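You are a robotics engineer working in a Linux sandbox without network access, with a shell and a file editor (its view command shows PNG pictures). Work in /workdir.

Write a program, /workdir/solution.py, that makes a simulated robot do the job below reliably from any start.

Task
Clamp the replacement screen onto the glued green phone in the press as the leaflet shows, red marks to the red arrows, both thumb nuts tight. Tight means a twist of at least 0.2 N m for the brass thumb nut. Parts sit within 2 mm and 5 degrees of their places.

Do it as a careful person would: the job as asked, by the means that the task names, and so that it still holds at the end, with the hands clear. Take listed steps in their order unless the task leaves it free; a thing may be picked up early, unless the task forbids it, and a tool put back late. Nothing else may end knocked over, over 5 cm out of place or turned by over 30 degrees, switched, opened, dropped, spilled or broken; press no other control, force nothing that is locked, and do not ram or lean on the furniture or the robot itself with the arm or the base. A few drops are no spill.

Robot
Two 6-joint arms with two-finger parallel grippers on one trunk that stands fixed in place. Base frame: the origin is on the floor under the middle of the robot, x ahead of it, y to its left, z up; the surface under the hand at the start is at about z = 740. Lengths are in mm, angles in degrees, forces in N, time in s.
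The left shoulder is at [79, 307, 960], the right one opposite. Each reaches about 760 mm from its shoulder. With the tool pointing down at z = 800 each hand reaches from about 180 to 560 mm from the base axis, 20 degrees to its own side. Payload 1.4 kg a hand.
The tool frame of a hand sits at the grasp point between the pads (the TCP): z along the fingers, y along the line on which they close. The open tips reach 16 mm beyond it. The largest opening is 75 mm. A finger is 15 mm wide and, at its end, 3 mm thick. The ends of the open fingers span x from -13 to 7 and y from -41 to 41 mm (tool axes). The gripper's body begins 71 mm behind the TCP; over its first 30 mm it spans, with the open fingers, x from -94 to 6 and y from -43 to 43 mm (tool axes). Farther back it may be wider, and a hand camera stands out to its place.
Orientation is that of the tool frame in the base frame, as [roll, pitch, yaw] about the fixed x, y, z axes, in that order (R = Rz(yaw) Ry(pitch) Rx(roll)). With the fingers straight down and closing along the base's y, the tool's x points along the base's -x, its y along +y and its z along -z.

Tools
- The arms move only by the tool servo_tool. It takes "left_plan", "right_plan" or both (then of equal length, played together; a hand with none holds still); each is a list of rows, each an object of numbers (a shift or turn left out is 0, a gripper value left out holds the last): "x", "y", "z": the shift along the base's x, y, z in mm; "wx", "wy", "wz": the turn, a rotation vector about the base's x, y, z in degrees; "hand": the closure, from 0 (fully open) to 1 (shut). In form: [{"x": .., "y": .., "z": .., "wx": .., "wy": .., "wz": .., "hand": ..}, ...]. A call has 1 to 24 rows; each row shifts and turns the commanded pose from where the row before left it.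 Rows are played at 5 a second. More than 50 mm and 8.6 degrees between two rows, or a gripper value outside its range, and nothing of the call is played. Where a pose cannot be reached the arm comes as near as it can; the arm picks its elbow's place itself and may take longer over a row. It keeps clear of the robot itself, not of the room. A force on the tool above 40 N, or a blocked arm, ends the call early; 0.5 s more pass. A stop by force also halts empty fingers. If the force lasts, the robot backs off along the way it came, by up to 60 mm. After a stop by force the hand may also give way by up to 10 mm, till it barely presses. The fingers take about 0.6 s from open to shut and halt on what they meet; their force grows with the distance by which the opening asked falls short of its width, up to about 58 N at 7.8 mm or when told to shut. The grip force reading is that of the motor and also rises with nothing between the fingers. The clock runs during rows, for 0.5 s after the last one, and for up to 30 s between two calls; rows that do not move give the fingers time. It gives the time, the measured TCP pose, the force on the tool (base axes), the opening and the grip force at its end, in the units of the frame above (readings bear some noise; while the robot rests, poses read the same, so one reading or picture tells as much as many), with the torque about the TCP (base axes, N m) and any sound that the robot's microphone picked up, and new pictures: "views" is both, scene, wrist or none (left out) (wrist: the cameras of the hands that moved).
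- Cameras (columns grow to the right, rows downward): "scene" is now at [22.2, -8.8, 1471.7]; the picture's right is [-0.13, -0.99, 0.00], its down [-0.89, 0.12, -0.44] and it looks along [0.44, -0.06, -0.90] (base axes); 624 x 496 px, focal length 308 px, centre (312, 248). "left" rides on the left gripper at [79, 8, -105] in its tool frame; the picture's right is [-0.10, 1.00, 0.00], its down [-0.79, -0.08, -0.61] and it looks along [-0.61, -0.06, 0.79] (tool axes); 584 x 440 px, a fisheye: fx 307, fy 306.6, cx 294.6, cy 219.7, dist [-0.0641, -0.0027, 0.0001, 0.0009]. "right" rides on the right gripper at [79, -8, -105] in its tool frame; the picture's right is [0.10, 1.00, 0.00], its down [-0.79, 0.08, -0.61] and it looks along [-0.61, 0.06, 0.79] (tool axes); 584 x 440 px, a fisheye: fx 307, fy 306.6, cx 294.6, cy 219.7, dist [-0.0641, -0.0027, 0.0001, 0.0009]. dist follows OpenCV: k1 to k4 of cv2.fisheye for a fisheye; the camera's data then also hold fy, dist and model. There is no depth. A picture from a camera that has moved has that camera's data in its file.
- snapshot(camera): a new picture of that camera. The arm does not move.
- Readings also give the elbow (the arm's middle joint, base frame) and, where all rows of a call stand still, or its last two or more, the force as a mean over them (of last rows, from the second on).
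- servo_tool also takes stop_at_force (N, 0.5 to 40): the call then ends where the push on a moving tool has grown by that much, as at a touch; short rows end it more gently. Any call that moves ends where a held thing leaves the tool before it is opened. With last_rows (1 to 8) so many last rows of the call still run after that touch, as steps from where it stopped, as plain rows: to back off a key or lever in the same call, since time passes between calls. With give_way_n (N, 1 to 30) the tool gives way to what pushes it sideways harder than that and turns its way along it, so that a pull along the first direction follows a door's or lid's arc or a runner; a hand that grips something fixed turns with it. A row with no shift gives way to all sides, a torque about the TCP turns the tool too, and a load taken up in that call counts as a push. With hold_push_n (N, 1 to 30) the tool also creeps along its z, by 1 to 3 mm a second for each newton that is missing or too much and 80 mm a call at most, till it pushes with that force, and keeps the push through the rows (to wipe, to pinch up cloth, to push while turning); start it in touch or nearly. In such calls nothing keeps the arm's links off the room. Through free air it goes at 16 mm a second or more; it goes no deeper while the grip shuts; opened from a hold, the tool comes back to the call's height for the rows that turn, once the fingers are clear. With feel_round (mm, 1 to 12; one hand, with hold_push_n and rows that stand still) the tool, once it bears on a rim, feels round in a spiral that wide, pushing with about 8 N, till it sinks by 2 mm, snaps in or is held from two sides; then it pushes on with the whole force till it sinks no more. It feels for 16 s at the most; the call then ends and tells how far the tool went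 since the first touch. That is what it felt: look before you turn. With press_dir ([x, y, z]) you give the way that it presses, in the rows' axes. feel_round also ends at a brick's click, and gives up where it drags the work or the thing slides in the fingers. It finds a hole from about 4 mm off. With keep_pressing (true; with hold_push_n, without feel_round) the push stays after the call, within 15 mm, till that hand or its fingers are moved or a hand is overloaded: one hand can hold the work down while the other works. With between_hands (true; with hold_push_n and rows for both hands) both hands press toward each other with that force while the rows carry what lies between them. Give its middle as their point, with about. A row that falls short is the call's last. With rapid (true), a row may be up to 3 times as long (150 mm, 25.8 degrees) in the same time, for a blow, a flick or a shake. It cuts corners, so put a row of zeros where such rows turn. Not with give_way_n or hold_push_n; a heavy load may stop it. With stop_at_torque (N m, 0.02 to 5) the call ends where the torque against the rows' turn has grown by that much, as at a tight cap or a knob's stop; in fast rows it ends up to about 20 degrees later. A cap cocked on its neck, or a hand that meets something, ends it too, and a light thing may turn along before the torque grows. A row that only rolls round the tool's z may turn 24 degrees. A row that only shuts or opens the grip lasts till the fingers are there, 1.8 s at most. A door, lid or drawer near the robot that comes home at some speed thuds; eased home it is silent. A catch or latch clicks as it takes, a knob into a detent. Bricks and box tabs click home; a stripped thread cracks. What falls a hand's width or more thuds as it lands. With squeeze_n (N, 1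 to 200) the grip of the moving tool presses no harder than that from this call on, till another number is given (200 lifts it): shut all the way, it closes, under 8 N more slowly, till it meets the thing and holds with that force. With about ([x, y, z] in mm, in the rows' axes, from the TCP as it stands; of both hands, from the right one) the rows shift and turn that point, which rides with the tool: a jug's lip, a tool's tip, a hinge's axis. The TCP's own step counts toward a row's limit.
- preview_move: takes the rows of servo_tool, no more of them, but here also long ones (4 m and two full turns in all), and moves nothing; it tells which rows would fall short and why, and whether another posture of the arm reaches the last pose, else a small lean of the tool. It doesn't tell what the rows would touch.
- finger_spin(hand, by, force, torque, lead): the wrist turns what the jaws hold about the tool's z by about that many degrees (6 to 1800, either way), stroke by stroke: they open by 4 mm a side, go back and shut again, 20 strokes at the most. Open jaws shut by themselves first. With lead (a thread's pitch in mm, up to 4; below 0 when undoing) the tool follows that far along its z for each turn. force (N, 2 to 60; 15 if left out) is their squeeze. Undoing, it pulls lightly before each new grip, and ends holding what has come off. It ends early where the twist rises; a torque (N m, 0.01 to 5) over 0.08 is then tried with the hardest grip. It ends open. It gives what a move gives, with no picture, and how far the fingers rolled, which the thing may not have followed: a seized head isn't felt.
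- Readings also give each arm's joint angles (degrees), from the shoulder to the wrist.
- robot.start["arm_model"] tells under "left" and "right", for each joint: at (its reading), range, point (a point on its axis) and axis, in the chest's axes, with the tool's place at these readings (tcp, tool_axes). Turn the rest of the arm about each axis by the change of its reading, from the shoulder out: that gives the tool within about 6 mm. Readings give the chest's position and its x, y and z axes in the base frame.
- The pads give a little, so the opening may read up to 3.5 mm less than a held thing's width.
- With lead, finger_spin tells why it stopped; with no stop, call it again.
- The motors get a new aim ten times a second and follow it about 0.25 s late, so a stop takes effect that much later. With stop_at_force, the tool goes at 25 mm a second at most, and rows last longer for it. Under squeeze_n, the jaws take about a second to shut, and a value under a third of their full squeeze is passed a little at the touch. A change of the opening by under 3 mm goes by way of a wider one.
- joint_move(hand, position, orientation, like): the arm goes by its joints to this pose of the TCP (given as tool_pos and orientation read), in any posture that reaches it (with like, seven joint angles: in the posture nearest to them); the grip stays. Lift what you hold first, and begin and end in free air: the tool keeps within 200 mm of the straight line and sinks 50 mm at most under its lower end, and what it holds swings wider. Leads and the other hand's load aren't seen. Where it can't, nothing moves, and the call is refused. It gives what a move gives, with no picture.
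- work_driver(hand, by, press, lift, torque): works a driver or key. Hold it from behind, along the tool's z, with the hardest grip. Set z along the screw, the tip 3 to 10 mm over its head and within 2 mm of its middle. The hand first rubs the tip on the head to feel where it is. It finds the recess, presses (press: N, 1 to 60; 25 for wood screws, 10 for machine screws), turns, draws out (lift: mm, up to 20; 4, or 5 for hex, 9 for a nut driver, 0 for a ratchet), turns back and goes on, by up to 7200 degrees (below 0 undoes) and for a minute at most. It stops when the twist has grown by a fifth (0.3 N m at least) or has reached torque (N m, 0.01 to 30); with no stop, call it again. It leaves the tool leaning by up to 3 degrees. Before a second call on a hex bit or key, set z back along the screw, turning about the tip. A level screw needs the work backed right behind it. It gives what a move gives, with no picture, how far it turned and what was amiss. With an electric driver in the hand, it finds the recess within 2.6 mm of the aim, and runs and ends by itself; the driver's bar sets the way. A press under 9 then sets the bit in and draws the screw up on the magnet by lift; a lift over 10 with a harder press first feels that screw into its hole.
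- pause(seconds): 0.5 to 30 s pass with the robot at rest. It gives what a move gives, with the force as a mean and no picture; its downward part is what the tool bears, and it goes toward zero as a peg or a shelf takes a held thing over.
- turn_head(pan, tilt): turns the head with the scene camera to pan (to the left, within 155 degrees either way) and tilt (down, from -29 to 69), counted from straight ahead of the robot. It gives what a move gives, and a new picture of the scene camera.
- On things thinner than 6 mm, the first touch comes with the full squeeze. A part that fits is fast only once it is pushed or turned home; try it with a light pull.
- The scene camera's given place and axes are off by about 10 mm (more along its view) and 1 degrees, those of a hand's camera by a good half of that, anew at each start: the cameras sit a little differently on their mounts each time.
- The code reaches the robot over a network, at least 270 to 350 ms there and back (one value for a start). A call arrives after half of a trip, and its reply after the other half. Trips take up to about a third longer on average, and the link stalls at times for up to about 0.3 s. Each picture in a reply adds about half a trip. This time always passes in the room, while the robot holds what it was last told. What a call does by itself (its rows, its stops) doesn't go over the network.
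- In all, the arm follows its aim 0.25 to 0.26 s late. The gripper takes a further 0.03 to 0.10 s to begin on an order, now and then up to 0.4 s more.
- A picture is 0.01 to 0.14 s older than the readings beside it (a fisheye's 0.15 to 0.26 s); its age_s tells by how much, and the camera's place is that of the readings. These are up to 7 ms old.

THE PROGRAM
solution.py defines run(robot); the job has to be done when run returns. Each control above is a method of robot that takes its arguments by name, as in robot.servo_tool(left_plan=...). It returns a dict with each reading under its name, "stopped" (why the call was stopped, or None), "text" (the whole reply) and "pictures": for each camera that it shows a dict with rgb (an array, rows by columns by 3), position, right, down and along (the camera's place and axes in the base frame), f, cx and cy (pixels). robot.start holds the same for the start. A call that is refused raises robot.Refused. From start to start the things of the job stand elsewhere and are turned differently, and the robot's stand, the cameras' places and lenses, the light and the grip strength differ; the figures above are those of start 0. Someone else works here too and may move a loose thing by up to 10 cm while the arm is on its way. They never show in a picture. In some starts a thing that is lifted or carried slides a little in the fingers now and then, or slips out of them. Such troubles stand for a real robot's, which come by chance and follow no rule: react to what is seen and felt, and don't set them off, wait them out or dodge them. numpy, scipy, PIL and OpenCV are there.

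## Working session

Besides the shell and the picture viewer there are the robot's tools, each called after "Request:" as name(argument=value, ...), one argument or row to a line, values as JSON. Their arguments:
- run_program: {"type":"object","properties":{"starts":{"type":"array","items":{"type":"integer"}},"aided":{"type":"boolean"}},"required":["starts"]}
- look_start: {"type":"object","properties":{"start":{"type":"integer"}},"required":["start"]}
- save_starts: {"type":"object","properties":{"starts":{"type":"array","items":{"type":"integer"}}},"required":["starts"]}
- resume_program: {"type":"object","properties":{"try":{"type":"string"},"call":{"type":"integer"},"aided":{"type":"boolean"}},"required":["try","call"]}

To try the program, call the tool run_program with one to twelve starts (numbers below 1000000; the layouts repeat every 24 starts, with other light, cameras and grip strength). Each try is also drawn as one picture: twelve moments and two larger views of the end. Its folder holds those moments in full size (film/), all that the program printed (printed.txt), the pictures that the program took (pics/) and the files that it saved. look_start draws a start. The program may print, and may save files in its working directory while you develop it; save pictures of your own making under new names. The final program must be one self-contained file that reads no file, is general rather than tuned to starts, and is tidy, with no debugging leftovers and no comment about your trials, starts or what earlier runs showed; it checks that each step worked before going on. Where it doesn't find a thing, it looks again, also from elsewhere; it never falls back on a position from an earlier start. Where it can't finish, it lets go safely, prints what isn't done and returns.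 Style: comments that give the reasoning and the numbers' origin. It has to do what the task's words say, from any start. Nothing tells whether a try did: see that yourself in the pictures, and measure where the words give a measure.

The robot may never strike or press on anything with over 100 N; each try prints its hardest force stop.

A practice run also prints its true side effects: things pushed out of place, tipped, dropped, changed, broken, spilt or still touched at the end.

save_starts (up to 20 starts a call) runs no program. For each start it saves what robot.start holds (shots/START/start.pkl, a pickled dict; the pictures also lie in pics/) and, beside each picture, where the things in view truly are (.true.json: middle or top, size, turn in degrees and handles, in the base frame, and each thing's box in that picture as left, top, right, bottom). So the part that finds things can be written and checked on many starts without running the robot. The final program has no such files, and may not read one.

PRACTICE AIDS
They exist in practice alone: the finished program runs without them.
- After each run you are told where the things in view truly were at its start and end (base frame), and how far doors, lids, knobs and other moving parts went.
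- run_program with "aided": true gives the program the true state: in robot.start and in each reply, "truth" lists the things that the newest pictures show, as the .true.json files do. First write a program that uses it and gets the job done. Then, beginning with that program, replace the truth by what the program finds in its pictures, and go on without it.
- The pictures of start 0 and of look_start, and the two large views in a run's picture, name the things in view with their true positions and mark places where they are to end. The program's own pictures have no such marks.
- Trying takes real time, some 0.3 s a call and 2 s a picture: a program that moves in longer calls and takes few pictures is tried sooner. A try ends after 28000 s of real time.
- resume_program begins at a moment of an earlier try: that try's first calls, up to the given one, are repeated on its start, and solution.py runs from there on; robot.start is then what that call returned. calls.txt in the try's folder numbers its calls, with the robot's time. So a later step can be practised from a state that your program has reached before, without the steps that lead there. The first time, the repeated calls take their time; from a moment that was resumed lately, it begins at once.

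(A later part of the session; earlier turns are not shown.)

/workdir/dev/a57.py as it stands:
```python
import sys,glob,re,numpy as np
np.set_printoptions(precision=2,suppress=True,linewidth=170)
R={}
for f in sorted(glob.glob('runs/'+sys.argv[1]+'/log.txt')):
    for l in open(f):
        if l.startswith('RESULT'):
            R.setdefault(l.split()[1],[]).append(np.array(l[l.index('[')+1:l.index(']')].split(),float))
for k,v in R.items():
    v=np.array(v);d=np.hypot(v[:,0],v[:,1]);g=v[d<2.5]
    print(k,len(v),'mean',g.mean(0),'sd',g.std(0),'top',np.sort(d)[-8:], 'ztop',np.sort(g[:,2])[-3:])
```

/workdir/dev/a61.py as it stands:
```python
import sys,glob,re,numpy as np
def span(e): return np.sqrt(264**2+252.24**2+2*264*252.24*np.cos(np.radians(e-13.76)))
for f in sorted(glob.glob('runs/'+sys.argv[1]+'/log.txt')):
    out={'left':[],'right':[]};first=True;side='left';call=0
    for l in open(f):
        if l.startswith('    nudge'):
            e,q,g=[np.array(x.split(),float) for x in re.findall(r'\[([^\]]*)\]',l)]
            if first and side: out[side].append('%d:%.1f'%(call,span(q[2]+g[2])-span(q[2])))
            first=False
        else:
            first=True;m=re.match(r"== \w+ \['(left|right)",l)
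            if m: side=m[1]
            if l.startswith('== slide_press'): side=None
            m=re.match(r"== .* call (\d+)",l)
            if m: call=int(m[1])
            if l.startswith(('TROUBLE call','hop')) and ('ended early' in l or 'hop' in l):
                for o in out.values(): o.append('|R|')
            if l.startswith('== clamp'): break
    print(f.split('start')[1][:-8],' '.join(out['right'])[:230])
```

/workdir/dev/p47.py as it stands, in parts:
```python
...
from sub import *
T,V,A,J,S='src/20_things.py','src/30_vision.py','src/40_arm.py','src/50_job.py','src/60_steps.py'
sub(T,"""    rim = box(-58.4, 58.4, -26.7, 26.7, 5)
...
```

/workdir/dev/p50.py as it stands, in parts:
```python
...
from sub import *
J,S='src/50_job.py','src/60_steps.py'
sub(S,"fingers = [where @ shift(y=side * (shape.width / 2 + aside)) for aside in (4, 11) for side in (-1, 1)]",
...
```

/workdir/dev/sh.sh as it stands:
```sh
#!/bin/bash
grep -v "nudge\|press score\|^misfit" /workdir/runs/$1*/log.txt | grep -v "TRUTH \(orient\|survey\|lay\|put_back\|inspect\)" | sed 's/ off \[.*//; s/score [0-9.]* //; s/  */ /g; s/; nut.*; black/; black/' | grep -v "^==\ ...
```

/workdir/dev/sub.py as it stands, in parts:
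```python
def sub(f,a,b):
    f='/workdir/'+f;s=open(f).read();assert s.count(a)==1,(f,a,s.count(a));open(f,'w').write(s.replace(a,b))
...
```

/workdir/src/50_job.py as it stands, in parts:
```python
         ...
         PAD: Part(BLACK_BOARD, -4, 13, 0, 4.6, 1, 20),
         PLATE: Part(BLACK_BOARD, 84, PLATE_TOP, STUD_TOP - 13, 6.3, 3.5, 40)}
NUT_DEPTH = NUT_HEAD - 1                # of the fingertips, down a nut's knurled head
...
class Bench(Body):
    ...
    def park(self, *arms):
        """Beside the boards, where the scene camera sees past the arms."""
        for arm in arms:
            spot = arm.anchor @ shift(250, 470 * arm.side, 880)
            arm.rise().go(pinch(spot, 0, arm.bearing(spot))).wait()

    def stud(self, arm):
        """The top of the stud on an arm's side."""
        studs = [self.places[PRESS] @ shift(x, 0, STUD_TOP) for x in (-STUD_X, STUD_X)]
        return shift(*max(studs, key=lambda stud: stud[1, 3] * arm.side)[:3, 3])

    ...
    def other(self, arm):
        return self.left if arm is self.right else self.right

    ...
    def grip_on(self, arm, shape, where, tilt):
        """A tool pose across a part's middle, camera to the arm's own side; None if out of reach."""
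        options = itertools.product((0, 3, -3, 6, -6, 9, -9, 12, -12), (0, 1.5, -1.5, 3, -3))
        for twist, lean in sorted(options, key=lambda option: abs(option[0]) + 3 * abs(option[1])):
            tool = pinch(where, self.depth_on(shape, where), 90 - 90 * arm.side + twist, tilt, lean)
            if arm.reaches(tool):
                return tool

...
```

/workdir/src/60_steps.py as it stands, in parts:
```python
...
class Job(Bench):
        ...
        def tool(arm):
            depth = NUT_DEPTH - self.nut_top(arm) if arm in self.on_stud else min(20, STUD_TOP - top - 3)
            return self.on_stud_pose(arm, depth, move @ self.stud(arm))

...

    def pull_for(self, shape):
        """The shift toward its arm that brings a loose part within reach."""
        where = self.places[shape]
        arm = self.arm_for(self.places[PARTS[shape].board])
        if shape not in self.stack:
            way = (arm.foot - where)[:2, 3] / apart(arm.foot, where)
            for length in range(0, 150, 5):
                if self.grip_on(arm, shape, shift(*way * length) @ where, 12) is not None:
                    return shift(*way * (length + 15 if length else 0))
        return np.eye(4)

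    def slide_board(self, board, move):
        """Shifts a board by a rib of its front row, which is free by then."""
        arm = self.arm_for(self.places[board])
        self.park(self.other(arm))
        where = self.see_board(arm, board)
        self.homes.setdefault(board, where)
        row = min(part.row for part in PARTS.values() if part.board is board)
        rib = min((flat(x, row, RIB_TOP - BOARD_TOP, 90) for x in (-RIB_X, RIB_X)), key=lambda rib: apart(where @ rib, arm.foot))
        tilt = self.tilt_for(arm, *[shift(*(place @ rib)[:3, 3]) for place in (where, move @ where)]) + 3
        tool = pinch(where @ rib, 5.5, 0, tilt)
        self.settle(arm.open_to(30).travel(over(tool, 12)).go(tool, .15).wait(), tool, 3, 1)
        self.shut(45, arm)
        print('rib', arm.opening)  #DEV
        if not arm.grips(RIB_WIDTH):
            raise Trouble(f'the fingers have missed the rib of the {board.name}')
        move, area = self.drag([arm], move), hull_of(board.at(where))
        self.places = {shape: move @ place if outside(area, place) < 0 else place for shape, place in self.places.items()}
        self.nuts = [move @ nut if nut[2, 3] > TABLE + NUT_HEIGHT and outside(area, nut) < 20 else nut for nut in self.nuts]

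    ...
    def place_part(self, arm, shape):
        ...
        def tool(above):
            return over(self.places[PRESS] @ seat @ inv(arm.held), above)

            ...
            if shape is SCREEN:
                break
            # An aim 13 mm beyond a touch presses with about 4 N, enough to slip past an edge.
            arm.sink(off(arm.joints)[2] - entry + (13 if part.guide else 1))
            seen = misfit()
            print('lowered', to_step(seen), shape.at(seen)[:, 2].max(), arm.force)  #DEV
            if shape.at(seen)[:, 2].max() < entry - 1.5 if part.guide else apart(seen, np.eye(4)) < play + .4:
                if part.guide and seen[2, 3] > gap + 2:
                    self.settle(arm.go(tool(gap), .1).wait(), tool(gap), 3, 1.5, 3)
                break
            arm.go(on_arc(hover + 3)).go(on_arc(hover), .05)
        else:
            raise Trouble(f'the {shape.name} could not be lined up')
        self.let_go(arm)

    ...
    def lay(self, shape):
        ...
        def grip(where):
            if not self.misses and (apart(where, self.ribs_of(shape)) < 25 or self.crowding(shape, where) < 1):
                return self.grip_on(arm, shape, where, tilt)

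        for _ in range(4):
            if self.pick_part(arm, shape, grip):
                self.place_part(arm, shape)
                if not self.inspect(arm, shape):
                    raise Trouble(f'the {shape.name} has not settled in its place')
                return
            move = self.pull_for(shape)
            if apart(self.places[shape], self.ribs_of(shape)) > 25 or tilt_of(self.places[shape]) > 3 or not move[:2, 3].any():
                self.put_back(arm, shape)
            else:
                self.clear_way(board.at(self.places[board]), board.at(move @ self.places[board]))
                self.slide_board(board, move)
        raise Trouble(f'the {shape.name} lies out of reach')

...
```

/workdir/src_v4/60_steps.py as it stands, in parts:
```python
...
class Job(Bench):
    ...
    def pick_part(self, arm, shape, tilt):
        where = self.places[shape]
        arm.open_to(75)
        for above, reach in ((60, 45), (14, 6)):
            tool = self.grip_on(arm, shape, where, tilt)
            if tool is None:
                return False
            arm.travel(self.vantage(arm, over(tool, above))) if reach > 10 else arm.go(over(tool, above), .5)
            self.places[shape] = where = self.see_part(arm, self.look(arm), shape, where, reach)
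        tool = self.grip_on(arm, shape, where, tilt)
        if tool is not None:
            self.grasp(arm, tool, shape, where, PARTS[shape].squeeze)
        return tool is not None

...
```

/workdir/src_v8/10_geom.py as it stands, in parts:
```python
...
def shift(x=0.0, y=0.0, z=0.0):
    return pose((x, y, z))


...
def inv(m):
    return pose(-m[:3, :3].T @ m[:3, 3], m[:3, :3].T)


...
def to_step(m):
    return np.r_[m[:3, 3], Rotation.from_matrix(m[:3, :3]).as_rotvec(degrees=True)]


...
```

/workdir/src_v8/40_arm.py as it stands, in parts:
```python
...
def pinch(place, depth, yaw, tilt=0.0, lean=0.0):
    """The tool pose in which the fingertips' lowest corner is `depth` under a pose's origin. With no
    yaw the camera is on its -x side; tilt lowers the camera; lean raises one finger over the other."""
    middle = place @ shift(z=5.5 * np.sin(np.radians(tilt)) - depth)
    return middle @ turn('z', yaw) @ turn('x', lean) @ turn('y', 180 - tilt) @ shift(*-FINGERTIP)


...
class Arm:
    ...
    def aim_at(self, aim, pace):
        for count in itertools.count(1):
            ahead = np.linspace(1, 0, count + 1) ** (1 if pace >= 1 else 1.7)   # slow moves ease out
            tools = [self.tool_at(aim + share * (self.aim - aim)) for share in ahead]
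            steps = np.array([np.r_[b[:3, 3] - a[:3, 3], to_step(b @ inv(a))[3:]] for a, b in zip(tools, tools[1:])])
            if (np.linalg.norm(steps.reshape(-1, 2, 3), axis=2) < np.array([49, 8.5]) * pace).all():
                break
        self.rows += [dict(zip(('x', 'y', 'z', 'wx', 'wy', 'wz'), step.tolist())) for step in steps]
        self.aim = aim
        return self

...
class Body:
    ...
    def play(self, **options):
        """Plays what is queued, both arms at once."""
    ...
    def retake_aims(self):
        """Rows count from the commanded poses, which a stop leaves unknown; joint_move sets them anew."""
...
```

```bash
cd /workdir && cp -r src src_v9 && cat > solution.py <<'E'
import numpy as np
def run(robot):
    def show(tag,r): print(tag,r['right_tool_pos'],r['right_orientation'])
    r=robot.servo_tool(right_plan=[{'x':20,'wz':5},{},{}]);show('pre',r)
    for k in range(10): r=robot.servo_tool(right_plan=[{'x':.04}]*24)
    show('x .04*240',r)
    for k in range(10): r=robot.servo_tool(right_plan=[{'wz':.04}]*24)
    show('wz .04*240',r)
    for k in range(40): r=robot.servo_tool(right_plan=[{'x':.2}])
    show('x .2*40 calls',r)
    for k in range(40): r=robot.servo_tool(right_plan=[{'wz':.1}])
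    show('wz .1*40 calls',r)
E
```

```text
(no output)
```

Request:
run_program(
  starts=[0],
  aided=true,
)

```text
start 0: the program ran to its end; ended at 198 s after 101 calls; force stops 0; side effects: none; picture: runs/055_start0/film.png
truly, at the start (base frame, mm): glued green phone middle [439.0, 298.0, 757.0], turned -120.0 degrees; replacement screen middle [522.0, 250.0, 754.0], turned -120.0 degrees; yellow rubber pad middle [415.0, -297.0, 756.0], turned -68.0 degrees; blue pressure plate middle [496.0, -263.0, 757.0], turned -68.0 degrees; brass thumb nut middle [411.0, -393.0, 753.0], turned 101.0 degrees; brass thumb nut middle [365.0, -57.0, 747.0], turned -20.0 degrees; black press board middle [418.0, -295.0, 747.0], turned -68.0 degrees; screen press base middle [465.0, -20.0, 765.0], turned -90.0 degrees; grey screen board middle [479.0, 275.0, 746.0], turned -120.0 degrees
truly, at the end (base frame, mm): glued green phone middle [439.0, 298.0, 757.0], turned -120.0 degrees; replacement screen middle [522.0, 250.0, 754.0], turned -120.0 degrees; yellow rubber pad middle [415.0, -297.0, 756.0], turned -68.0 degrees; blue pressure plate middle [496.0, -263.0, 757.0], turned -68.0 degrees; brass thumb nut middle [411.0, -393.0, 753.0], turned 101.0 degrees; brass thumb nut middle [365.0, -57.0, 747.0], turned -20.0 degrees; black press board middle [418.0, -295.0, 747.0], turned -68.0 degrees; screen press base middle [465.0, -20.0, 765.0], turned -90.0 degrees; grey screen board middle [479.0, 275.0, 746.0], turned -120.0 degrees
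pre [355.3, -205.0, 960.5] [179.1, 0.9, -175.5]
x .04*240 [357.0, -204.8, 961.1] [179.1, 1.0, -175.5]
wz .04*240 [356.8, -207.0, 961.2] [179.2, 1.0, -166.0]
x .2*40 calls [363.6, -206.3, 960.8] [179.1, 1.1, -165.9]
wz .1*40 calls [364.7, -206.7, 961.4] [179.2, 0.9, -162.0]
```

```bash
cd /workdir && cat > dev/p51.py <<'E'
from sub import *
A,J,S='src/40_arm.py','src/50_job.py','src/60_steps.py'
sub(A,"""            steps = np.array([np.r_[b[:3, 3] - a[:3, 3], to_step(b @ inv(a))[3:]] for a, b in zip(tools, tools[1:])])
""","""            # The robot takes shifts in tenths of a mm; between rounded places that error doesn't add up.
            steps = np.array([np.r_[(b.round(1) - a.round(1))[:3, 3], to_step(b @ inv(a))[3:]] for a, b in zip(tools, tools[1:])])
""")
sub(J,"""    def stud(self, arm):""","""    def make_room(self, arm):
        \"\"\"Parks the other arm, and starts both from fresh aims.\"\"\"
        self.park(self.other(arm))
        self.play()
        self.retake_aims()

    def stud(self, arm):""")
sub(J,"""        self.park(self.other(arm))
        self.play()
        # This deep""","""        self.make_room(arm)
        # This deep""")
sub(S,"""        self.park(self.other(arm))
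        self.play()
        tools = {tilt:""","""        self.make_room(arm)
        tools = {tilt:""")
sub(J,"STUD_TOP - 13, 6.3, 3.5, 40)","STUD_TOP - 13, 6.3, 6, 40)")
sub(S,"tool(gap), 3, 1.5, 3)\n                break","tool(gap), 3, 1.5)\n                break")
sub(S,"pinch(where @ rib, 5.5, 0, tilt)","pinch(where @ rib, 6.5, 0, tilt)")
E
cd dev && python p51.py; cd ..; grep -n "rib" runs/054_start78/log.txt | head; dev/tb.sh 054_start78 "^rib" 8 1 1 | cut -c1-220; dev/sh.sh 054 2>/dev/null | head -5; grep -n "== \|TROUBLE" runs/054_start81/log.txt | head -50
```

```text
349:rib 0.1
352:TROUBLE call 252 the fingers have missed the rib of the black board | work lay slide_board
353:Looking again, since the fingers have missed the rib of the black board.
377:rib 0.1
380:TROUBLE call 266 the fingers have missed the rib of the black board | work lay slide_board
381:Looking again, since the fingers have missed the rib of the black board.
405:rib 7.1
677:rib 7.7
 see#244 r black board share 0.86 hits 107 vs guess [-3.54 -2.25 -0.7 0.29 0.26 0.03]
 nudge [1.57 -0.09 5.85 0.09 -0.36 -0.07] [3.86 62.56 55.99 51.61 -0.09 0.4 ] [-0.07 0.35 1.55 -0.91 0.5 0.25] -0.44
 nudge [1.02 0.12 3.1 0.14 -0.23 -0.05] [3.9 62.64 56.49 51.28 -0.2 0.4 ] [-0.12 0.27 1.51 -0.97 -0.39 0.24] -0.39
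 nudge [0.76 0.08 2.24 0.12 -0.15 0.05] [3.92 62.73 56.53 51.32 -0.21 0.1 ] [-0.14 0.18 1.32 -0.92 -0.38 -0.21] -0.41
 nudge [0.69 0.15 2.05 0.12 -0.11 0.06] [3.95 62.78 56.47 51.39 -0.22 0.1 ] [-0.16 0.13 1.2 -0.86 -0.38 -0.21] -0.48
 nudge [0.93 -0.09 1.92 0.07 -0.18 0. ] [3.89 62.83 56.4 51.3 -0.1 0.2 ] [-0.1 0.08 1.18 -0.68 0.4 0.38] -0.53
 nudge [0.76 -0.09 1.94 0.07 -0.13 0.01] [3.89 62.8 56.46 51.36 -0.1 0.2 ] [-0.11 0.11 1.03 -0.75 0.4 0.55] -0.59
 settle in 7 calls, to call 251 [2.28 -0.28 1.84 0.14 -0.25 0.02]
rib 0.1
/workdir/runs/054_start71/log.txt:== free_hands [] call 0 t None
/workdir/runs/054_start71/log.txt: TRUTH free_hands phone 482,300,757 -77 t0; screen 575,322,754 -77 t0; pad 534,-311,756 -97 t0; plate 622,-322,757 -97 t0; black 538,-31
/workdir/runs/054_start71/log.txt:== orient [] call 1 t 2.6
/workdir/runs/054_start71/log.txt:== survey [] call 1 t 2.6
/workdir/runs/054_start71/log.txt:== lay ['phone'] call 7 t 28.6
1:== free_hands [] call 0 t None
3:== orient [] call 1 t 3.6
4:== survey [] call 1 t 3.6
9:== lay ['phone'] call 7 t 30.9
10:== shelve_nut [[465.0, -165.0, 755.0]] call 7 t 30.9
11:== pick_nut ['right', [465.0, -165.0, 755.0], 0, 8.0] call 8 t 40.9
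21:== set_down ['right', [494.0, -442.0, 768.0]] call 17 t 55.3
27:== slide_press [[443.0, -50.0, 754.0]] call 21 t 69.2
63:== pick_part ['left', 'phone', <function Job.lay.<locals>.grip at 0x7f5cda303c40>] call 57 t 127.2
73:== place_part ['left', 'phone'] call 66 t 143.8
88:== inspect ['left', 'phone'] call 77 t 165.5
94:== lay ['screen'] call 79 t 169.8
95:== pick_part ['left', 'screen', <function Job.lay.<locals>.grip at 0x7f5cda303c40>] call 80 t 172.2
97:== put_back ['left', 'screen'] call 80 t 172.2
99:== pick_part ['left', 'screen', <function Job.put_back.<locals>.grip at 0x7f5cc5c79bc0>] call 82 t 178.2
109:== set_down ['left', [597.0, 214.0, 768.0]] call 91 t 196.1
115:== pick_part ['left', 'screen', <function Job.lay.<locals>.grip at 0x7f5cda303c40>] call 94 t 205.6
118:== put_back ['left', 'screen'] call 96 t 207.5
120:== pick_part ['left', 'screen', <function Job.put_back.<locals>.grip at 0x7f5cc5c79bc0>] call 98 t 214.5
129:== set_down ['left', [601.0, 212.0, 768.0]] call 106 t 230.7
134:== pick_part ['left', 'screen', <function Job.lay.<locals>.grip at 0x7f5cda303c40>] call 108 t 238.6
136:== put_back ['left', 'screen'] call 108 t 238.6
138:== pick_part ['left', 'screen', <function Job.put_back.<locals>.grip at 0x7f5cc5c79bc0>] call 110 t 244.3
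146:== set_down ['left', [604.0, 211.0, 768.0]] call 117 t 259.5
153:== pick_part ['left', 'screen', <function Job.lay.<locals>.grip at 0x7f5cda303c40>] call 122 t 271.1
155:== put_back ['left', 'screen'] call 122 t 271.1
157:== pick_part ['left', 'screen', <function Job.put_back.<locals>.grip at 0x7f5cc5c780e0>] call 124 t 276.8
164:== set_down ['left', [604.0, 211.0, 768.0]] call 130 t 291.0
171:TROUBLE call 133 the screen lies out of reach | work lay
173:== free_hands [] call 133 t 299.7
175:== orient [] call 134 t 303.8
176:== survey [] call 134 t 303.8
183:== lay ['screen'] call 138 t 320.6
184:== pick_part ['left', 'screen', <function Job.lay.<locals>.grip at 0x7f5cc5c780e0>] call 139 t 327.8
186:== slide_board ['grey board', [-25.0, 4.0, 0.0]] call 139 t 327.8
197:== pick_part ['left', 'screen', <function Job.lay.<locals>.grip at 0x7f5cc5c780e0>] call 150 t 350.3
204:== place_part ['left', 'screen'] call 156 t 364.9
226:== inspect ['left', 'screen'] call 171 t 387.8
232:== lay ['pad'] call 173 t 391.7
233:== pick_part ['right', 'pad', <function Job.lay.<locals>.grip at 0x7f5cda303c40>] call 174 t 397.2
242:== place_part ['right', 'pad'] call 183 t 415.6
300:== inspect ['right', 'pad'] call 222 t 469.6
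306:== lay ['plate'] call 224 t 473.5
307:== inspect ['right', 'pad'] call 225 t 475.7
312:== pick_part ['right', 'plate', <function Job.lay.<locals>.grip at 0x7f5cc5cb3060>] call 228 t 479.7
314:== slide_board ['black board', [-74.0, 12.0, 0.0]] call 228 t 479.7
335:== pick_part ['right', 'plate', <function Job.lay.<locals>.grip at 0x7f5cc5cb3060>] call 250 t 516.1
346:== place_part ['right', 'plate'] call 260 t 534.8
378:== inspect ['right', 'plate'] call 283 t 572.5
384:== put_nut_on ['right'] call 285 t 575.5
```

```bash
cd /workdir && cat > dev/p52.py <<'E'
from sub import *
A,J,S='src/40_arm.py','src/50_job.py','src/60_steps.py'
sub(S,"def pull_for(self, shape):","def pull_for(self, shape, tilt=12):")
sub(S,"shift(*way * length) @ where, 12) is not None","shift(*way * length) @ where, tilt) is not None")
sub(S,"""                return self.grip_on(arm, shape, where, tilt)
""","""                tool = self.grip_on(arm, shape, where, tilt)
                return self.grip_on(arm, shape, where, max(tilt, 12)) if tool is None else tool
""")
sub(S,"move = self.pull_for(shape)\n","move = self.pull_for(shape, max(tilt, 12))\n")
E
cd dev && python p52.py; cd ..; dev/build.sh; python dev/fake.py 2>&1 | tail -3
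```

```text
 6:0.00/0.4 12:0.00/0.4 24:0.00/0.3 36:0.00/0.3 48:0.00/0.4 60:0.00/0.3 72:0.00/0.4 84:0.00/0.3 90:0.00/0.4 turns 8.15 left [ 0.2 -0.2  0.1] 0.0
the nuts do not stay tight
6.120909690856934
```

Request:
run_program(
  starts=[83,84,85,86,87,88,89,90,91,92,93,94],
  aided=true,
)

```text
start 83: the program ran to its end; ended at 1080 s after 511 calls; force stops 0; side effects: none; picture: runs/056_start83/film.png
truly, at the start (base frame, mm): glued green phone middle [373.0, 253.0, 757.0], turned -93.0 degrees; replacement screen middle [469.0, 248.0, 754.0], turned -93.0 degrees; yellow rubber pad middle [441.0, -392.0, 756.0], turned -86.0 degrees; blue pressure plate middle [529.0, -386.0, 757.0], turned -86.0 degrees; brass thumb nut middle [359.0, -114.0, 747.0], turned -97.0 degrees; brass thumb nut middle [711.0, -317.0, 747.0], turned -79.0 degrees; screen press base middle [515.0, -70.0, 765.0], turned -90.0 degrees; black press board middle [445.0, -392.0, 747.0], turned -86.0 degrees; grey screen board middle [419.0, 250.0, 746.0], turned -93.0 degrees; press leaflet middle [733.0, -24.0, 873.0], turned -87.0 degrees
truly, at the end (base frame, mm): glued green phone middle [507.0, -54.0, 758.0], turned -91.0 degrees; replacement screen middle [507.0, -54.0, 760.0], turned -91.0 degrees; yellow rubber pad middle [508.0, -53.0, 764.0], turned -91.0 degrees; blue pressure plate middle [507.0, -54.0, 771.0], turned -91.0 degrees; brass thumb nut middle [506.0, -132.0, 783.0], turned -162.0 degrees; brass thumb nut middle [508.0, 24.0, 783.0], turned -76.0 degrees; black press board middle [445.0, -392.0, 747.0], turned -86.0 degrees; grey screen board middle [419.0, 250.0, 746.0], turned -93.0 degrees
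ok
['a move ended early (stopped in row 10 (right hand): the held thing left the tool; the commanded pose is now the measured one)'] ['The screen is clamped onto the phone and both nuts are tight.\n', 'END 1079.5 calls 511\n']

start 84: the program ran to its end; ended at 1476 s after 664 calls; force stops 0; side effects: none; picture: runs/056_start84/film.png
truly, at the start (base frame, mm): glued green phone middle [513.0, 319.0, 757.0], turned -125.0 degrees; replacement screen middle [591.0, 264.0, 754.0], turned -125.0 degrees; yellow rubber pad middle [450.0, -256.0, 756.0], turned -89.0 degrees; blue pressure plate middle [538.0, -254.0, 757.0], turned -89.0 degrees; brass thumb nut middle [651.0, -134.0, 747.0], turned 48.0 degrees; brass thumb nut middle [391.0, -108.0, 747.0], turned -13.0 degrees; black press board middle [454.0, -256.0, 747.0], turned -89.0 degrees; screen press base middle [515.0, 30.0, 765.0], turned -90.0 degrees; grey screen board middle [550.0, 293.0, 746.0], turned -125.0 degrees
truly, at the end (base frame, mm): glued green phone middle [499.0, 16.0, 758.0], turned -88.0 degrees; replacement screen middle [499.0, 17.0, 760.0], turned -88.0 degrees; yellow rubber pad middle [499.0, 16.0, 764.0], turned -89.0 degrees; blue pressure plate middle [499.0, 16.0, 771.0], turned -88.0 degrees; brass thumb nut middle [497.0, 94.0, 783.0], turned 38.0 degrees; brass thumb nut middle [501.0, -62.0, 783.0], turned -67.0 degrees; black press board middle [454.0, -256.0, 747.0], turned -89.0 degrees; grey screen board middle [550.0, 292.0, 746.0], turned -125.0 degrees
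ok
['a move ended early (stopped in row 24 (right hand): the held thing left the tool; the commanded pose is now the measured one)', 'the fingers shut to 0 mm, not on the plate', 'the pad has been shifted', 'a move ended early (stopped in row 18 (right hand): the held thing left the tool; the commanded pose is now the measured one)', 'the nut is not where it was expected'] ['The screen is clamped onto the phone and both nuts are tight.\n', 'END 1475.5 calls 664\n']

start 85: the program ran to its end; ended at 1117 s after 474 calls; force stops 0; side effects: none; picture: runs/056_start85/film.png
truly, at the start (base frame, mm): glued green phone middle [476.0, 347.0, 757.0], turned -80.0 degrees; replacement screen middle [571.0, 364.0, 754.0], turned -80.0 degrees; yellow rubber pad middle [444.0, -248.0, 756.0], turned -81.0 degrees; blue pressure plate middle [531.0, -234.0, 757.0], turned -81.0 degrees; brass thumb nut middle [544.0, -59.0, 747.0], turned -108.0 degrees; brass thumb nut middle [342.0, -53.0, 747.0], turned 155.0 degrees; screen press base middle [515.0, 80.0, 765.0], turned -90.0 degrees; grey screen board middle [521.0, 355.0, 746.0], turned -80.0 degrees; black press board middle [448.0, -248.0, 747.0], turned -81.0 degrees
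truly, at the end (base frame, mm): glued green phone middle [498.0, 57.0, 758.0], turned -91.0 degrees; replacement screen middle [498.0, 57.0, 760.0], turned -91.0 degrees; yellow rubber pad middle [497.0, 57.0, 764.0], turned -91.0 degrees; blue pressure plate middle [497.0, 56.0, 771.0], turned -91.0 degrees; brass thumb nut middle [499.0, 135.0, 783.0], turned -123.0 degrees; brass thumb nut middle [496.0, -21.0, 783.0], turned 95.0 degrees; grey screen board middle [521.0, 355.0, 746.0], turned -80.0 degrees; black press board middle [448.0, -247.0, 747.0], turned -81.0 degrees
ok
['the nut is not where it was expected', 'the screen is not where it was expected'] ['The screen is clamped onto the phone and both nuts are tight.\n', 'END 1116.3 calls 474\n']

start 86: the program ran to its end; ended at 969 s after 437 calls; force stops 0; side effects: none; picture: runs/056_start86/film.png
truly, at the start (base frame, mm): glued green phone middle [444.0, 286.0, 757.0], turned -110.0 degrees; replacement screen middle [534.0, 252.0, 754.0], turned -110.0 degrees; yellow rubber pad middle [525.0, -329.0, 756.0], turned -99.0 degrees; blue pressure plate middle [612.0, -343.0, 757.0], turned -99.0 degrees; brass thumb nut middle [347.0, -83.0, 747.0], turned 46.0 degrees; brass thumb nut middle [340.0, -234.0, 747.0], turned 178.0 degrees; screen press base middle [515.0, -20.0, 765.0], turned -90.0 degrees; grey screen board middle [487.0, 270.0, 746.0], turned -110.0 degrees; black press board middle [529.0, -329.0, 747.0], turned -99.0 degrees
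truly, at the end (base frame, mm): glued green phone middle [500.0, -20.0, 758.0], turned -91.0 degrees; replacement screen middle [500.0, -19.0, 760.0], turned -91.0 degrees; yellow rubber pad middle [500.0, -20.0, 764.0], turned -91.0 degrees; blue pressure plate middle [500.0, -20.0, 771.0], turned -90.0 degrees; brass thumb nut middle [499.0, -98.0, 783.0], turned -13.0 degrees; brass thumb nut middle [501.0, 58.0, 783.0], turned 167.0 degrees; black press board middle [511.0, -330.0, 747.0], turned -99.0 degrees; grey screen board middle [487.0, 270.0, 746.0], turned -110.0 degrees
ok
['a move ended early (stopped in row 10 (left hand): the held thing left the tool; the commanded pose is now the measured one)'] ['The screen is clamped onto the phone and both nuts are tight.\n', 'END 968.1 calls 437\n']

start 87: the program ran to its end; ended at 1027 s after 460 calls; force stops 0; side effects: none; picture: runs/056_start87/film.png
truly, at the start (base frame, mm): glued green phone middle [416.0, 218.0, 757.0], turned -106.0 degrees; replacement screen middle [509.0, 193.0, 754.0], turned -106.0 degrees; yellow rubber pad middle [548.0, -384.0, 756.0], turned -91.0 degrees; blue pressure plate middle [636.0, -385.0, 757.0], turned -91.0 degrees; brass thumb nut middle [358.0, -401.0, 747.0], turned 26.0 degrees; brass thumb nut middle [506.0, -236.0, 747.0], turned 19.0 degrees; grey screen board middle [461.0, 206.0, 746.0], turned -106.0 degrees; screen press base middle [515.0, -70.0, 765.0], turned -90.0 degrees; black press board middle [552.0, -384.0, 747.0], turned -91.0 degrees
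truly, at the end (base frame, mm): glued green phone middle [502.0, -54.0, 758.0], turned -88.0 degrees; replacement screen middle [502.0, -53.0, 760.0], turned -88.0 degrees; yellow rubber pad middle [501.0, -54.0, 764.0], turned -88.0 degrees; blue pressure plate middle [502.0, -54.0, 771.0], turned -88.0 degrees; brass thumb nut middle [499.0, 24.0, 783.0], turned 43.0 degrees; brass thumb nut middle [505.0, -132.0, 783.0], turned -12.0 degrees; black press board middle [536.0, -383.0, 747.0], turned -91.0 degrees; grey screen board middle [461.0, 206.0, 746.0], turned -106.0 degrees
ok
[] ['The screen is clamped onto the phone and both nuts are tight.\n', 'END 1026.1 calls 460\n']

start 88: the program ran to its end; ended at 1286 s after 576 calls; force stops 0; side effects: none; picture: runs/056_start88/film.png
truly, at the start (base frame, mm): glued green phone middle [492.0, 300.0, 757.0], turned -102.0 degrees; replacement screen middle [586.0, 280.0, 754.0], turned -102.0 degrees; yellow rubber pad middle [479.0, -279.0, 756.0], turned -94.0 degrees; blue pressure plate middle [567.0, -285.0, 757.0], turned -94.0 degrees; brass thumb nut middle [609.0, -111.0, 747.0], turned 39.0 degrees; brass thumb nut middle [370.0, -231.0, 753.0], turned -138.0 degrees; black press board middle [483.0, -279.0, 747.0], turned -94.0 degrees; grey screen board middle [537.0, 290.0, 746.0], turned -102.0 degrees
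truly, at the end (base frame, mm): glued green phone middle [500.0, -13.0, 758.0], turned -89.0 degrees; replacement screen middle [501.0, -12.0, 760.0], turned -89.0 degrees; yellow rubber pad middle [501.0, -13.0, 764.0], turned -89.0 degrees; blue pressure plate middle [501.0, -13.0, 771.0], turned -89.0 degrees; brass thumb nut middle [499.0, 65.0, 783.0], turned 25.0 degrees; brass thumb nut middle [502.0, -91.0, 783.0], turned -170.0 degrees; black press board middle [483.0, -279.0, 747.0], turned -94.0 degrees; grey screen board middle [496.0, 294.0, 746.0], turned -102.0 degrees
ok
['the pad has not settled in its place', 'a move ended early (stopped in row 17 (right hand): the held thing left the tool; the commanded pose is now the measured one)'] ['The screen is clamped onto the phone and both nuts are tight.\n', 'END 1285.2 calls 576\n']

start 89: the program ran to its end; ended at 981 s after 452 calls; force stops 0; side effects: none; picture: runs/056_start89/film.png
truly, at the start (base frame, mm): glued green phone middle [486.0, 142.0, 757.0], turned -72.0 degrees; replacement screen middle [577.0, 172.0, 754.0], turned -72.0 degrees; yellow rubber pad middle [449.0, -444.0, 756.0], turned -95.0 degrees; blue pressure plate middle [537.0, -452.0, 757.0], turned -95.0 degrees; brass thumb nut middle [613.0, -158.0, 747.0], turned 8.0 degrees; brass thumb nut middle [342.0, -368.0, 753.0], turned -157.0 degrees; screen press base middle [515.0, -120.0, 765.0], turned -90.0 degrees; black press board middle [453.0, -445.0, 747.0], turned -95.0 degrees; grey screen board middle [529.0, 157.0, 746.0], turned -72.0 degrees
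truly, at the end (base frame, mm): glued green phone middle [501.0, -115.0, 758.0], turned -90.0 degrees; replacement screen middle [501.0, -115.0, 760.0], turned -90.0 degrees; yellow rubber pad middle [502.0, -116.0, 764.0], turned -90.0 degrees; blue pressure plate middle [501.0, -116.0, 771.0], turned -90.0 degrees; brass thumb nut middle [502.0, -37.0, 783.0], turned -13.0 degrees; brass thumb nut middle [501.0, -193.0, 783.0], turned -165.0 degrees; black press board middle [453.0, -445.0, 747.0], turned -95.0 degrees; grey screen board middle [529.0, 157.0, 746.0], turned -72.0 degrees
ok
[] ['The screen is clamped onto the phone and both nuts are tight.\n', 'END 980.6 calls 452\n']

start 90: the program ran to its end; ended at 1578 s after 702 calls; force stops 0; side effects: none; picture: runs/056_start90/film.png
truly, at the start (base frame, mm): glued green phone middle [478.0, 251.0, 757.0], turned -58.0 degrees; replacement screen middle [559.0, 303.0, 754.0], turned -58.0 degrees; yellow rubber pad middle [526.0, -327.0, 756.0], turned -113.0 degrees; blue pressure plate middle [606.0, -362.0, 757.0], turned -113.0 degrees; brass thumb nut middle [424.0, -95.0, 747.0], turned 79.0 degrees; brass thumb nut middle [459.0, -404.0, 753.0], turned 148.0 degrees; grey screen board middle [517.0, 276.0, 746.0], turned -58.0 degrees; black press board middle [529.0, -329.0, 747.0], turned -113.0 degrees
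truly, at the end (base frame, mm): glued green phone middle [499.0, -16.0, 758.0], turned -89.0 degrees; replacement screen middle [499.0, -16.0, 760.0], turned -88.0 degrees; yellow rubber pad middle [499.0, -15.0, 764.0], turned -89.0 degrees; blue pressure plate middle [498.0, -16.0, 771.0], turned -89.0 degrees; brass thumb nut middle [500.0, -94.0, 783.0], turned 22.0 degrees; brass thumb nut middle [497.0, 62.0, 783.0], turned -156.0 degrees; black press board middle [494.0, -321.0, 747.0], turned -114.0 degrees; grey screen board middle [517.0, 276.0, 746.0], turned -58.0 degrees
ok
["the nut's top is not where it was expected", 'a move ended early (stopped in row 4 (left hand): the held thing left the tool; the commanded pose is now the measured one)', 'a nut had to be turned over'] ['The screen is clamped onto the phone and both nuts are tight.\n', 'END 1577.4 calls 702\n']

start 91: the program ran to its end; ended at 930 s after 427 calls; force stops 0; side effects: none; picture: runs/056_start91/film.png
truly, at the start (base frame, mm): glued green phone middle [407.0, 257.0, 757.0], turned -69.0 degrees; replacement screen middle [497.0, 291.0, 754.0], turned -69.0 degrees; yellow rubber pad middle [447.0, -283.0, 756.0], turned -87.0 degrees; blue pressure plate middle [535.0, -279.0, 757.0], turned -87.0 degrees; brass thumb nut middle [441.0, -123.0, 747.0], turned 120.0 degrees; brass thumb nut middle [565.0, -103.0, 747.0], turned 38.0 degrees; black press board middle [451.0, -283.0, 747.0], turned -87.0 degrees; grey screen board middle [450.0, 274.0, 746.0], turned -69.0 degrees; screen press base middle [515.0, 30.0, 765.0], turned -90.0 degrees
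truly, at the end (base frame, mm): glued green phone middle [500.0, 21.0, 758.0], turned -89.0 degrees; replacement screen middle [500.0, 21.0, 760.0], turned -89.0 degrees; yellow rubber pad middle [500.0, 20.0, 764.0], turned -90.0 degrees; blue pressure plate middle [500.0, 21.0, 771.0], turned -90.0 degrees; brass thumb nut middle [501.0, -58.0, 783.0], turned 80.0 degrees; brass thumb nut middle [499.0, 98.0, 783.0], turned 13.0 degrees; grey screen board middle [450.0, 274.0, 746.0], turned -69.0 degrees; black press board middle [451.0, -283.0, 747.0], turned -87.0 degrees
ok
[] ['The screen is clamped onto the phone and both nuts are tight.\n', 'END 929.5 calls 427\n']

start 92: the program ran to its end; ended at 1040 s after 479 calls; force stops 0; side effects: none; picture: runs/056_start92/film.png
truly, at the start (base frame, mm): glued green phone middle [414.0, 343.0, 757.0], turned -71.0 degrees; replacement screen middle [505.0, 375.0, 754.0], turned -71.0 degrees; yellow rubber pad middle [501.0, -292.0, 756.0], turned -90.0 degrees; blue pressure plate middle [589.0, -292.0, 757.0], turned -90.0 degrees; brass thumb nut middle [388.0, -66.0, 747.0], turned -107.0 degrees; brass thumb nut middle [618.0, -118.0, 747.0], turned 145.0 degrees; screen press base middle [515.0, 30.0, 765.0], turned -90.0 degrees; grey screen board middle [458.0, 358.0, 746.0], turned -71.0 degrees; black press board middle [505.0, -292.0, 747.0], turned -90.0 degrees
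truly, at the end (base frame, mm): glued green phone middle [500.0, 21.0, 758.0], turned -91.0 degrees; replacement screen middle [500.0, 21.0, 760.0], turned -91.0 degrees; yellow rubber pad middle [501.0, 21.0, 764.0], turned -91.0 degrees; blue pressure plate middle [500.0, 20.0, 771.0], turned -91.0 degrees; brass thumb nut middle [499.0, -57.0, 783.0], turned -164.0 degrees; brass thumb nut middle [501.0, 99.0, 783.0], turned 116.0 degrees; grey screen board middle [458.0, 358.0, 746.0], turned -71.0 degrees; black press board middle [505.0, -292.0, 747.0], turned -90.0 degrees
ok
[] ['The screen is clamped onto the phone and both nuts are tight.\n', 'END 1039.6 calls 479\n']

start 93: the program ran to its end; ended at 971 s after 470 calls; force stops 0; side effects: none; picture: runs/056_start93/film.png
truly, at the start (base frame, mm): glued green phone middle [424.0, 230.0, 757.0], turned -77.0 degrees; replacement screen middle [518.0, 251.0, 754.0], turned -77.0 degrees; yellow rubber pad middle [473.0, -413.0, 756.0], turned -90.0 degrees; blue pressure plate middle [561.0, -414.0, 757.0], turned -90.0 degrees; brass thumb nut middle [424.0, -309.0, 753.0], turned -21.0 degrees; brass thumb nut middle [584.0, -259.0, 747.0], turned -77.0 degrees; screen press base middle [515.0, -70.0, 765.0], turned -90.0 degrees; grey screen board middle [469.0, 240.0, 746.0], turned -77.0 degrees; black press board middle [477.0, -413.0, 747.0], turned -90.0 degrees
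truly, at the end (base frame, mm): glued green phone middle [500.0, -62.0, 758.0], turned -94.0 degrees; replacement screen middle [500.0, -62.0, 760.0], turned -94.0 degrees; yellow rubber pad middle [500.0, -63.0, 764.0], turned -94.0 degrees; blue pressure plate middle [500.0, -63.0, 771.0], turned -94.0 degrees; brass thumb nut middle [495.0, -140.0, 783.0], turned -45.0 degrees; brass thumb nut middle [506.0, 16.0, 783.0], turned -88.0 degrees; black press board middle [477.0, -413.0, 747.0], turned -90.0 degrees; grey screen board middle [469.0, 240.0, 746.0], turned -77.0 degrees
ok
[] ['The screen is clamped onto the phone and both nuts are tight.\n', 'END 970.3 calls 470\n']

start 94: the program ran to its end; ended at 1047 s after 481 calls; force stops 0; side effects: none; picture: runs/056_start94/film.png
truly, at the start (base frame, mm): glued green phone middle [508.0, 224.0, 757.0], turned -54.0 degrees; replacement screen middle [586.0, 280.0, 754.0], turned -54.0 degrees; yellow rubber pad middle [481.0, -397.0, 756.0], turned -76.0 degrees; blue pressure plate middle [566.0, -375.0, 757.0], turned -76.0 degrees; brass thumb nut middle [351.0, -155.0, 747.0], turned 156.0 degrees; brass thumb nut middle [380.0, -214.0, 747.0], turned 150.0 degrees; black press board middle [485.0, -396.0, 747.0], turned -76.0 degrees; grey screen board middle [546.0, 251.0, 746.0], turned -54.0 degrees; screen press base middle [515.0, -70.0, 765.0], turned -90.0 degrees
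truly, at the end (base frame, mm): glued green phone middle [499.0, -47.0, 758.0], turned -91.0 degrees; replacement screen middle [499.0, -47.0, 760.0], turned -91.0 degrees; yellow rubber pad middle [498.0, -47.0, 764.0], turned -91.0 degrees; blue pressure plate middle [498.0, -47.0, 771.0], turned -91.0 degrees; brass thumb nut middle [497.0, -125.0, 783.0], turned 104.0 degrees; brass thumb nut middle [500.0, 31.0, 783.0], turned 134.0 degrees; black press board middle [485.0, -396.0, 747.0], turned -76.0 degrees; grey screen board middle [529.0, 253.0, 746.0], turned -54.0 degrees
ok
['the plate is not where it was expected'] ['The screen is clamped onto the phone and both nuts are tight.\n', 'END 1045.9 calls 481\n']
```

```bash
cd /workdir; for s in 88 90; do grep -n "slide_board\|^drag\|tidy_up\|board share\|board score\|TROUBLE" runs/056_start$s/log.txt | cut -c1-200 | grep -v "array.*array" ; echo; done; python dev/a57.py '056*' | tail -12; python dev/a61.py '056*'
```

```text
88:== slide_board ['grey board', [-45.0, 1.0, 0.0]] call 70 t 146.4
89:  see#72 l grey board score 0.00 share 0.74 hits 64 at [ 536.48  290.83  745.2    -0.11   -0.37 -101.08] vs guess [ -3.57 -15.1   -0.8    0.19  -0.28   1.92] off [-0.28  0.82 -1.47 -3.06 -3.7   2.4
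94:drag [-44.99   0.92] [-9.    0.18] [-4.96  0.11] [array([6.3, 0.7, 1.1])] [0]
95:drag [-44.99   0.92] [-18.     0.37] [-13.65   0.34] [array([ 6. , -0.5, -0.6])] [0]
96:drag [-44.99   0.92] [-26.99   0.53] [-23.28   0.86] [array([ 3.7, -0.8,  0.3])] [0]
97:drag [-44.99   0.92] [-35.99   0.56] [-32.82   1.91] [array([ 3.6, -1.2,  0. ])] [0]
98:drag [-44.99   0.92] [-43.3   -0.04] [-41.79   2.3 ] [array([-0.4,  0.4,  0.6])] [0]
99:drag [-44.99   0.92] [-45.22  -0.87] [-41.97   2.12] [array([ 2.9,  0.2, -0.8])] [0]
100:  TRUTH slide_board phone 458,3,758 -88 t0; screen 545,284,754 -102 t0; pad 479,-279,756 -94 t0; plate 567,-285,757 -94 t0; nut 609,-111,747 39 t0; nut 370,-231,753 -138 t0; grey  496,294,746 -102
214:TROUBLE call 162 the pad has not settled in its place | work lay
233:  see#177 r black board score 0.00 share 0.65 hits 80 at [ 491.92 -287.32  745.76   -0.09    0.29  -93.82] vs guess [ 5.6   5.92 -0.24 -0.25  0.11  2.18] off [ 0.17 -0.06  0.57 -0.74 -0.37  5.38]
338:TROUBLE call 262 a move ended early (stopped in row 17 (right hand): the held thing left the tool; the commanded pose is now the measured one) | work lay place_part misfit look play
617:== tidy_up [] call 556 t 1244.9
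641:  TRUTH tidy_up phone 500,-13,758 -89 t0; screen 501,-12,760 -89 t0; pad 501,-13,764 -89 t0; plate 501,-13,771 -89 t0; nut 499,65,783 25 t0; nut 502,-91,783 -170 t0; black 483,-279,747 -94 t0; gre

186:== slide_board ['black board', [-40.0, 4.0, 0.0]] call 146 t 265.8
187:  see#148 r black board score 0.00 share 0.58 hits 65 at [ 536.24 -320.22  745.14   -1.03   -0.67 -113.78] vs guess [-1.32 -3.53 -0.86 -0.01 -1.04 -0.79] off [ 0.05  0.07  0.33 -0.64 -1.29  0.67]
192:drag [-39.79   4.1 ] [-8.95  0.92] [-0.87  0.56] [array([ 6.6, -0.8,  0.5])] [0]
193:drag [-39.79   4.1 ] [-17.92   1.74] [-9.78  1.43] [array([ 6.2, -0.7,  0.1])] [0]
194:drag [-39.79   4.1 ] [-26.88   2.53] [-21.73   2.41] [array([1.9, 1.7, 0.2])] [0]
195:drag [-39.79   4.1 ] [-35.84   3.37] [-33.26   4.06] [array([ 6.6, -0.8, -3.4])] [0]
196:drag [-39.79   4.1 ] [-39.76   3.39] [-38.32   4.49] [array([ 6.4,  0. , -0.1])] [1]
197:  TRUTH slide_board phone 460,-8,758 -89 t0; screen 460,-8,760 -89 t0; pad 461,-8,765 -89 t0; plate 570,-355,757 -114 t0; nut 398,-349,753 40 t0; nut 422,-395,753 147 t0; black 494,-321,747 -114 t
413:TROUBLE call 334 the nut's top is not where it was expected | work put_nut_on see_nut see
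443:TROUBLE call 355 a move ended early (stopped in row 4 (left hand): the held thing left the tool; the commanded pose is now the measured one) | work put_nut_on right_nut hub_is_up shut play
513:TROUBLE call 411 a nut had to be turned over | work put_nut_on right_nut
743:== tidy_up [] call 684 t 1539.2
765:  TRUTH tidy_up phone 499,-16,758 -89 t0; screen 499,-16,760 -88 t0; pad 499,-15,764 -89 t0; plate 498,-16,771 -89 t0; nut 500,-94,783 22 t0; nut 497,62,783 -156 t0; black 494,-321,747 -114 t0; gr

phone 12 mean [-0.26 -0.33  0.64  0.   -0.18  0.09] sd [0.13 0.15 0.09 0.09 0.03 0.18] top [0.36 0.39 0.46 0.52 0.54 0.59 0.68 0.69] ztop [0.69 0.78 0.84]
screen 13 mean [-0.45  0.48 -0.02  0.01 -0.04  0.36] sd [0.22 0.23 0.01 0.01 0.01 0.18] top [0.66 0.66 0.76 0.77 0.78 0.91 1.05 1.08] ztop [-0.01 -0.01 -0.01]
pad 23 mean [-0.48  0.06  0.39 -0.05 -0.14  0.  ] sd [0.4  0.7  0.13 0.13 0.11 0.3 ] top [0.9  1.04 1.16 1.48 1.7  1.76 3.5  3.61] ztop [0.56 0.59 0.62]
plate 12 mean [ 0.9  -0.54  0.7   0.31  0.31 -0.13] sd [0.35 0.13 0.26 0.64 0.17 0.09] top [1.07 1.13 1.24 1.26 1.26 1.27 1.33 1.53] ztop [0.83 1.1  1.31]
83 127:-1.3 173:-0.7 179:-0.4 213:-0.8 |R| 230:-1.0 230:-0.1 230:1.0 230:0.0 242:-1.0 242:-0.4 |R| 267:0.2 279:-1.3 282:1.0 282:-0.9 282:-0.9 292:-1.2 292:0.4 |R|
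84 123:-0.8 155:-0.4 |R| 174:-1.2 174:-1.1 174:-3.7 208:-1.1 208:-1.1 216:-1.1 242:-0.3 |R| 260:0.9 260:-1.0 287:-0.6 295:-0.5 319:-0.7 319:0.2 |R| 356:0.3 369:-1.3 374:-1.5 374:-0.5 |R| 374:0.4 |R| 374:0.7 |R| 374:0.3 |R|
85 23:0.1 36:-1.1 135:-1.4 170:-0.4 179:-0.4 210:-0.9 210:0.3 |R| 228:-1.0 228:0.5 |R| 228:0.7 |R| 228:-0.5 |R| 228:0.4 |R|
86 |R| 108:-0.6 153:-0.1 166:-0.5 172:-0.5 201:-1.1 201:0.4 |R| 221:-1.1 221:-0.5 |R|
87 85:-0.4 146:-0.9 154:-0.5 158:-0.5 176:-0.4 201:-0.5 201:-0.4 |R| 201:-0.5 |R| 232:-2.4 232:-0.5 |R|
88 105:-0.9 177:0.3 186:-1.0 199:1.3 247:-0.4 247:-0.3 |R| 275:-0.6 275:-0.3 287:-0.4 304:-1.0 304:-0.4 |R| 304:-0.6 |R| 345:0.4 351:-1.1 355:-1.1 355:0.5 |R| 355:0.4 |R|
89 107:-0.8 159:-0.5 167:-1.7 185:-1.0 185:0.9 |R| 185:-0.9 |R| 185:-0.7 |R| 230:0.3 230:-1.0 |R|
90 10:-0.7 19:-0.8 110:-0.7 146:-0.4 158:-0.3 169:-0.5 211:-1.0 211:-0.3 |R| 211:-0.3 |R| 211:0.5 |R| 211:-0.5 |R| 274:-1.3 274:1.2 |R| 274:-0.5 |R| 274:-0.3 |R| 274:-0.4 |R| |R| |R| |R| |R|
91 97:-1.3 145:-0.6 151:-0.3 177:-0.7 177:0.6 177:0.2 |R| 177:-0.5 |R| 222:0.5 222:-0.2 |R|
92 98:-0.9 131:-0.5 137:-0.4 175:-1.0 175:0.4 |R| 198:-0.4 204:-1.2 210:-1.1 210:0.5 |R| 210:-0.3 |R| 210:-0.3 |R| 210:-0.4 |R|
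93 116:-1.6 159:-0.8 168:-0.8 230:-0.9 230:-0.7 |R| 254:-0.5 254:0.2 |R|
94 141:-0.8 166:-0.5 183:-0.3 202:-0.3 211:-0.4 251:-1.1 251:-0.8 |R| 270:-1.1 270:0.1 |R|
```

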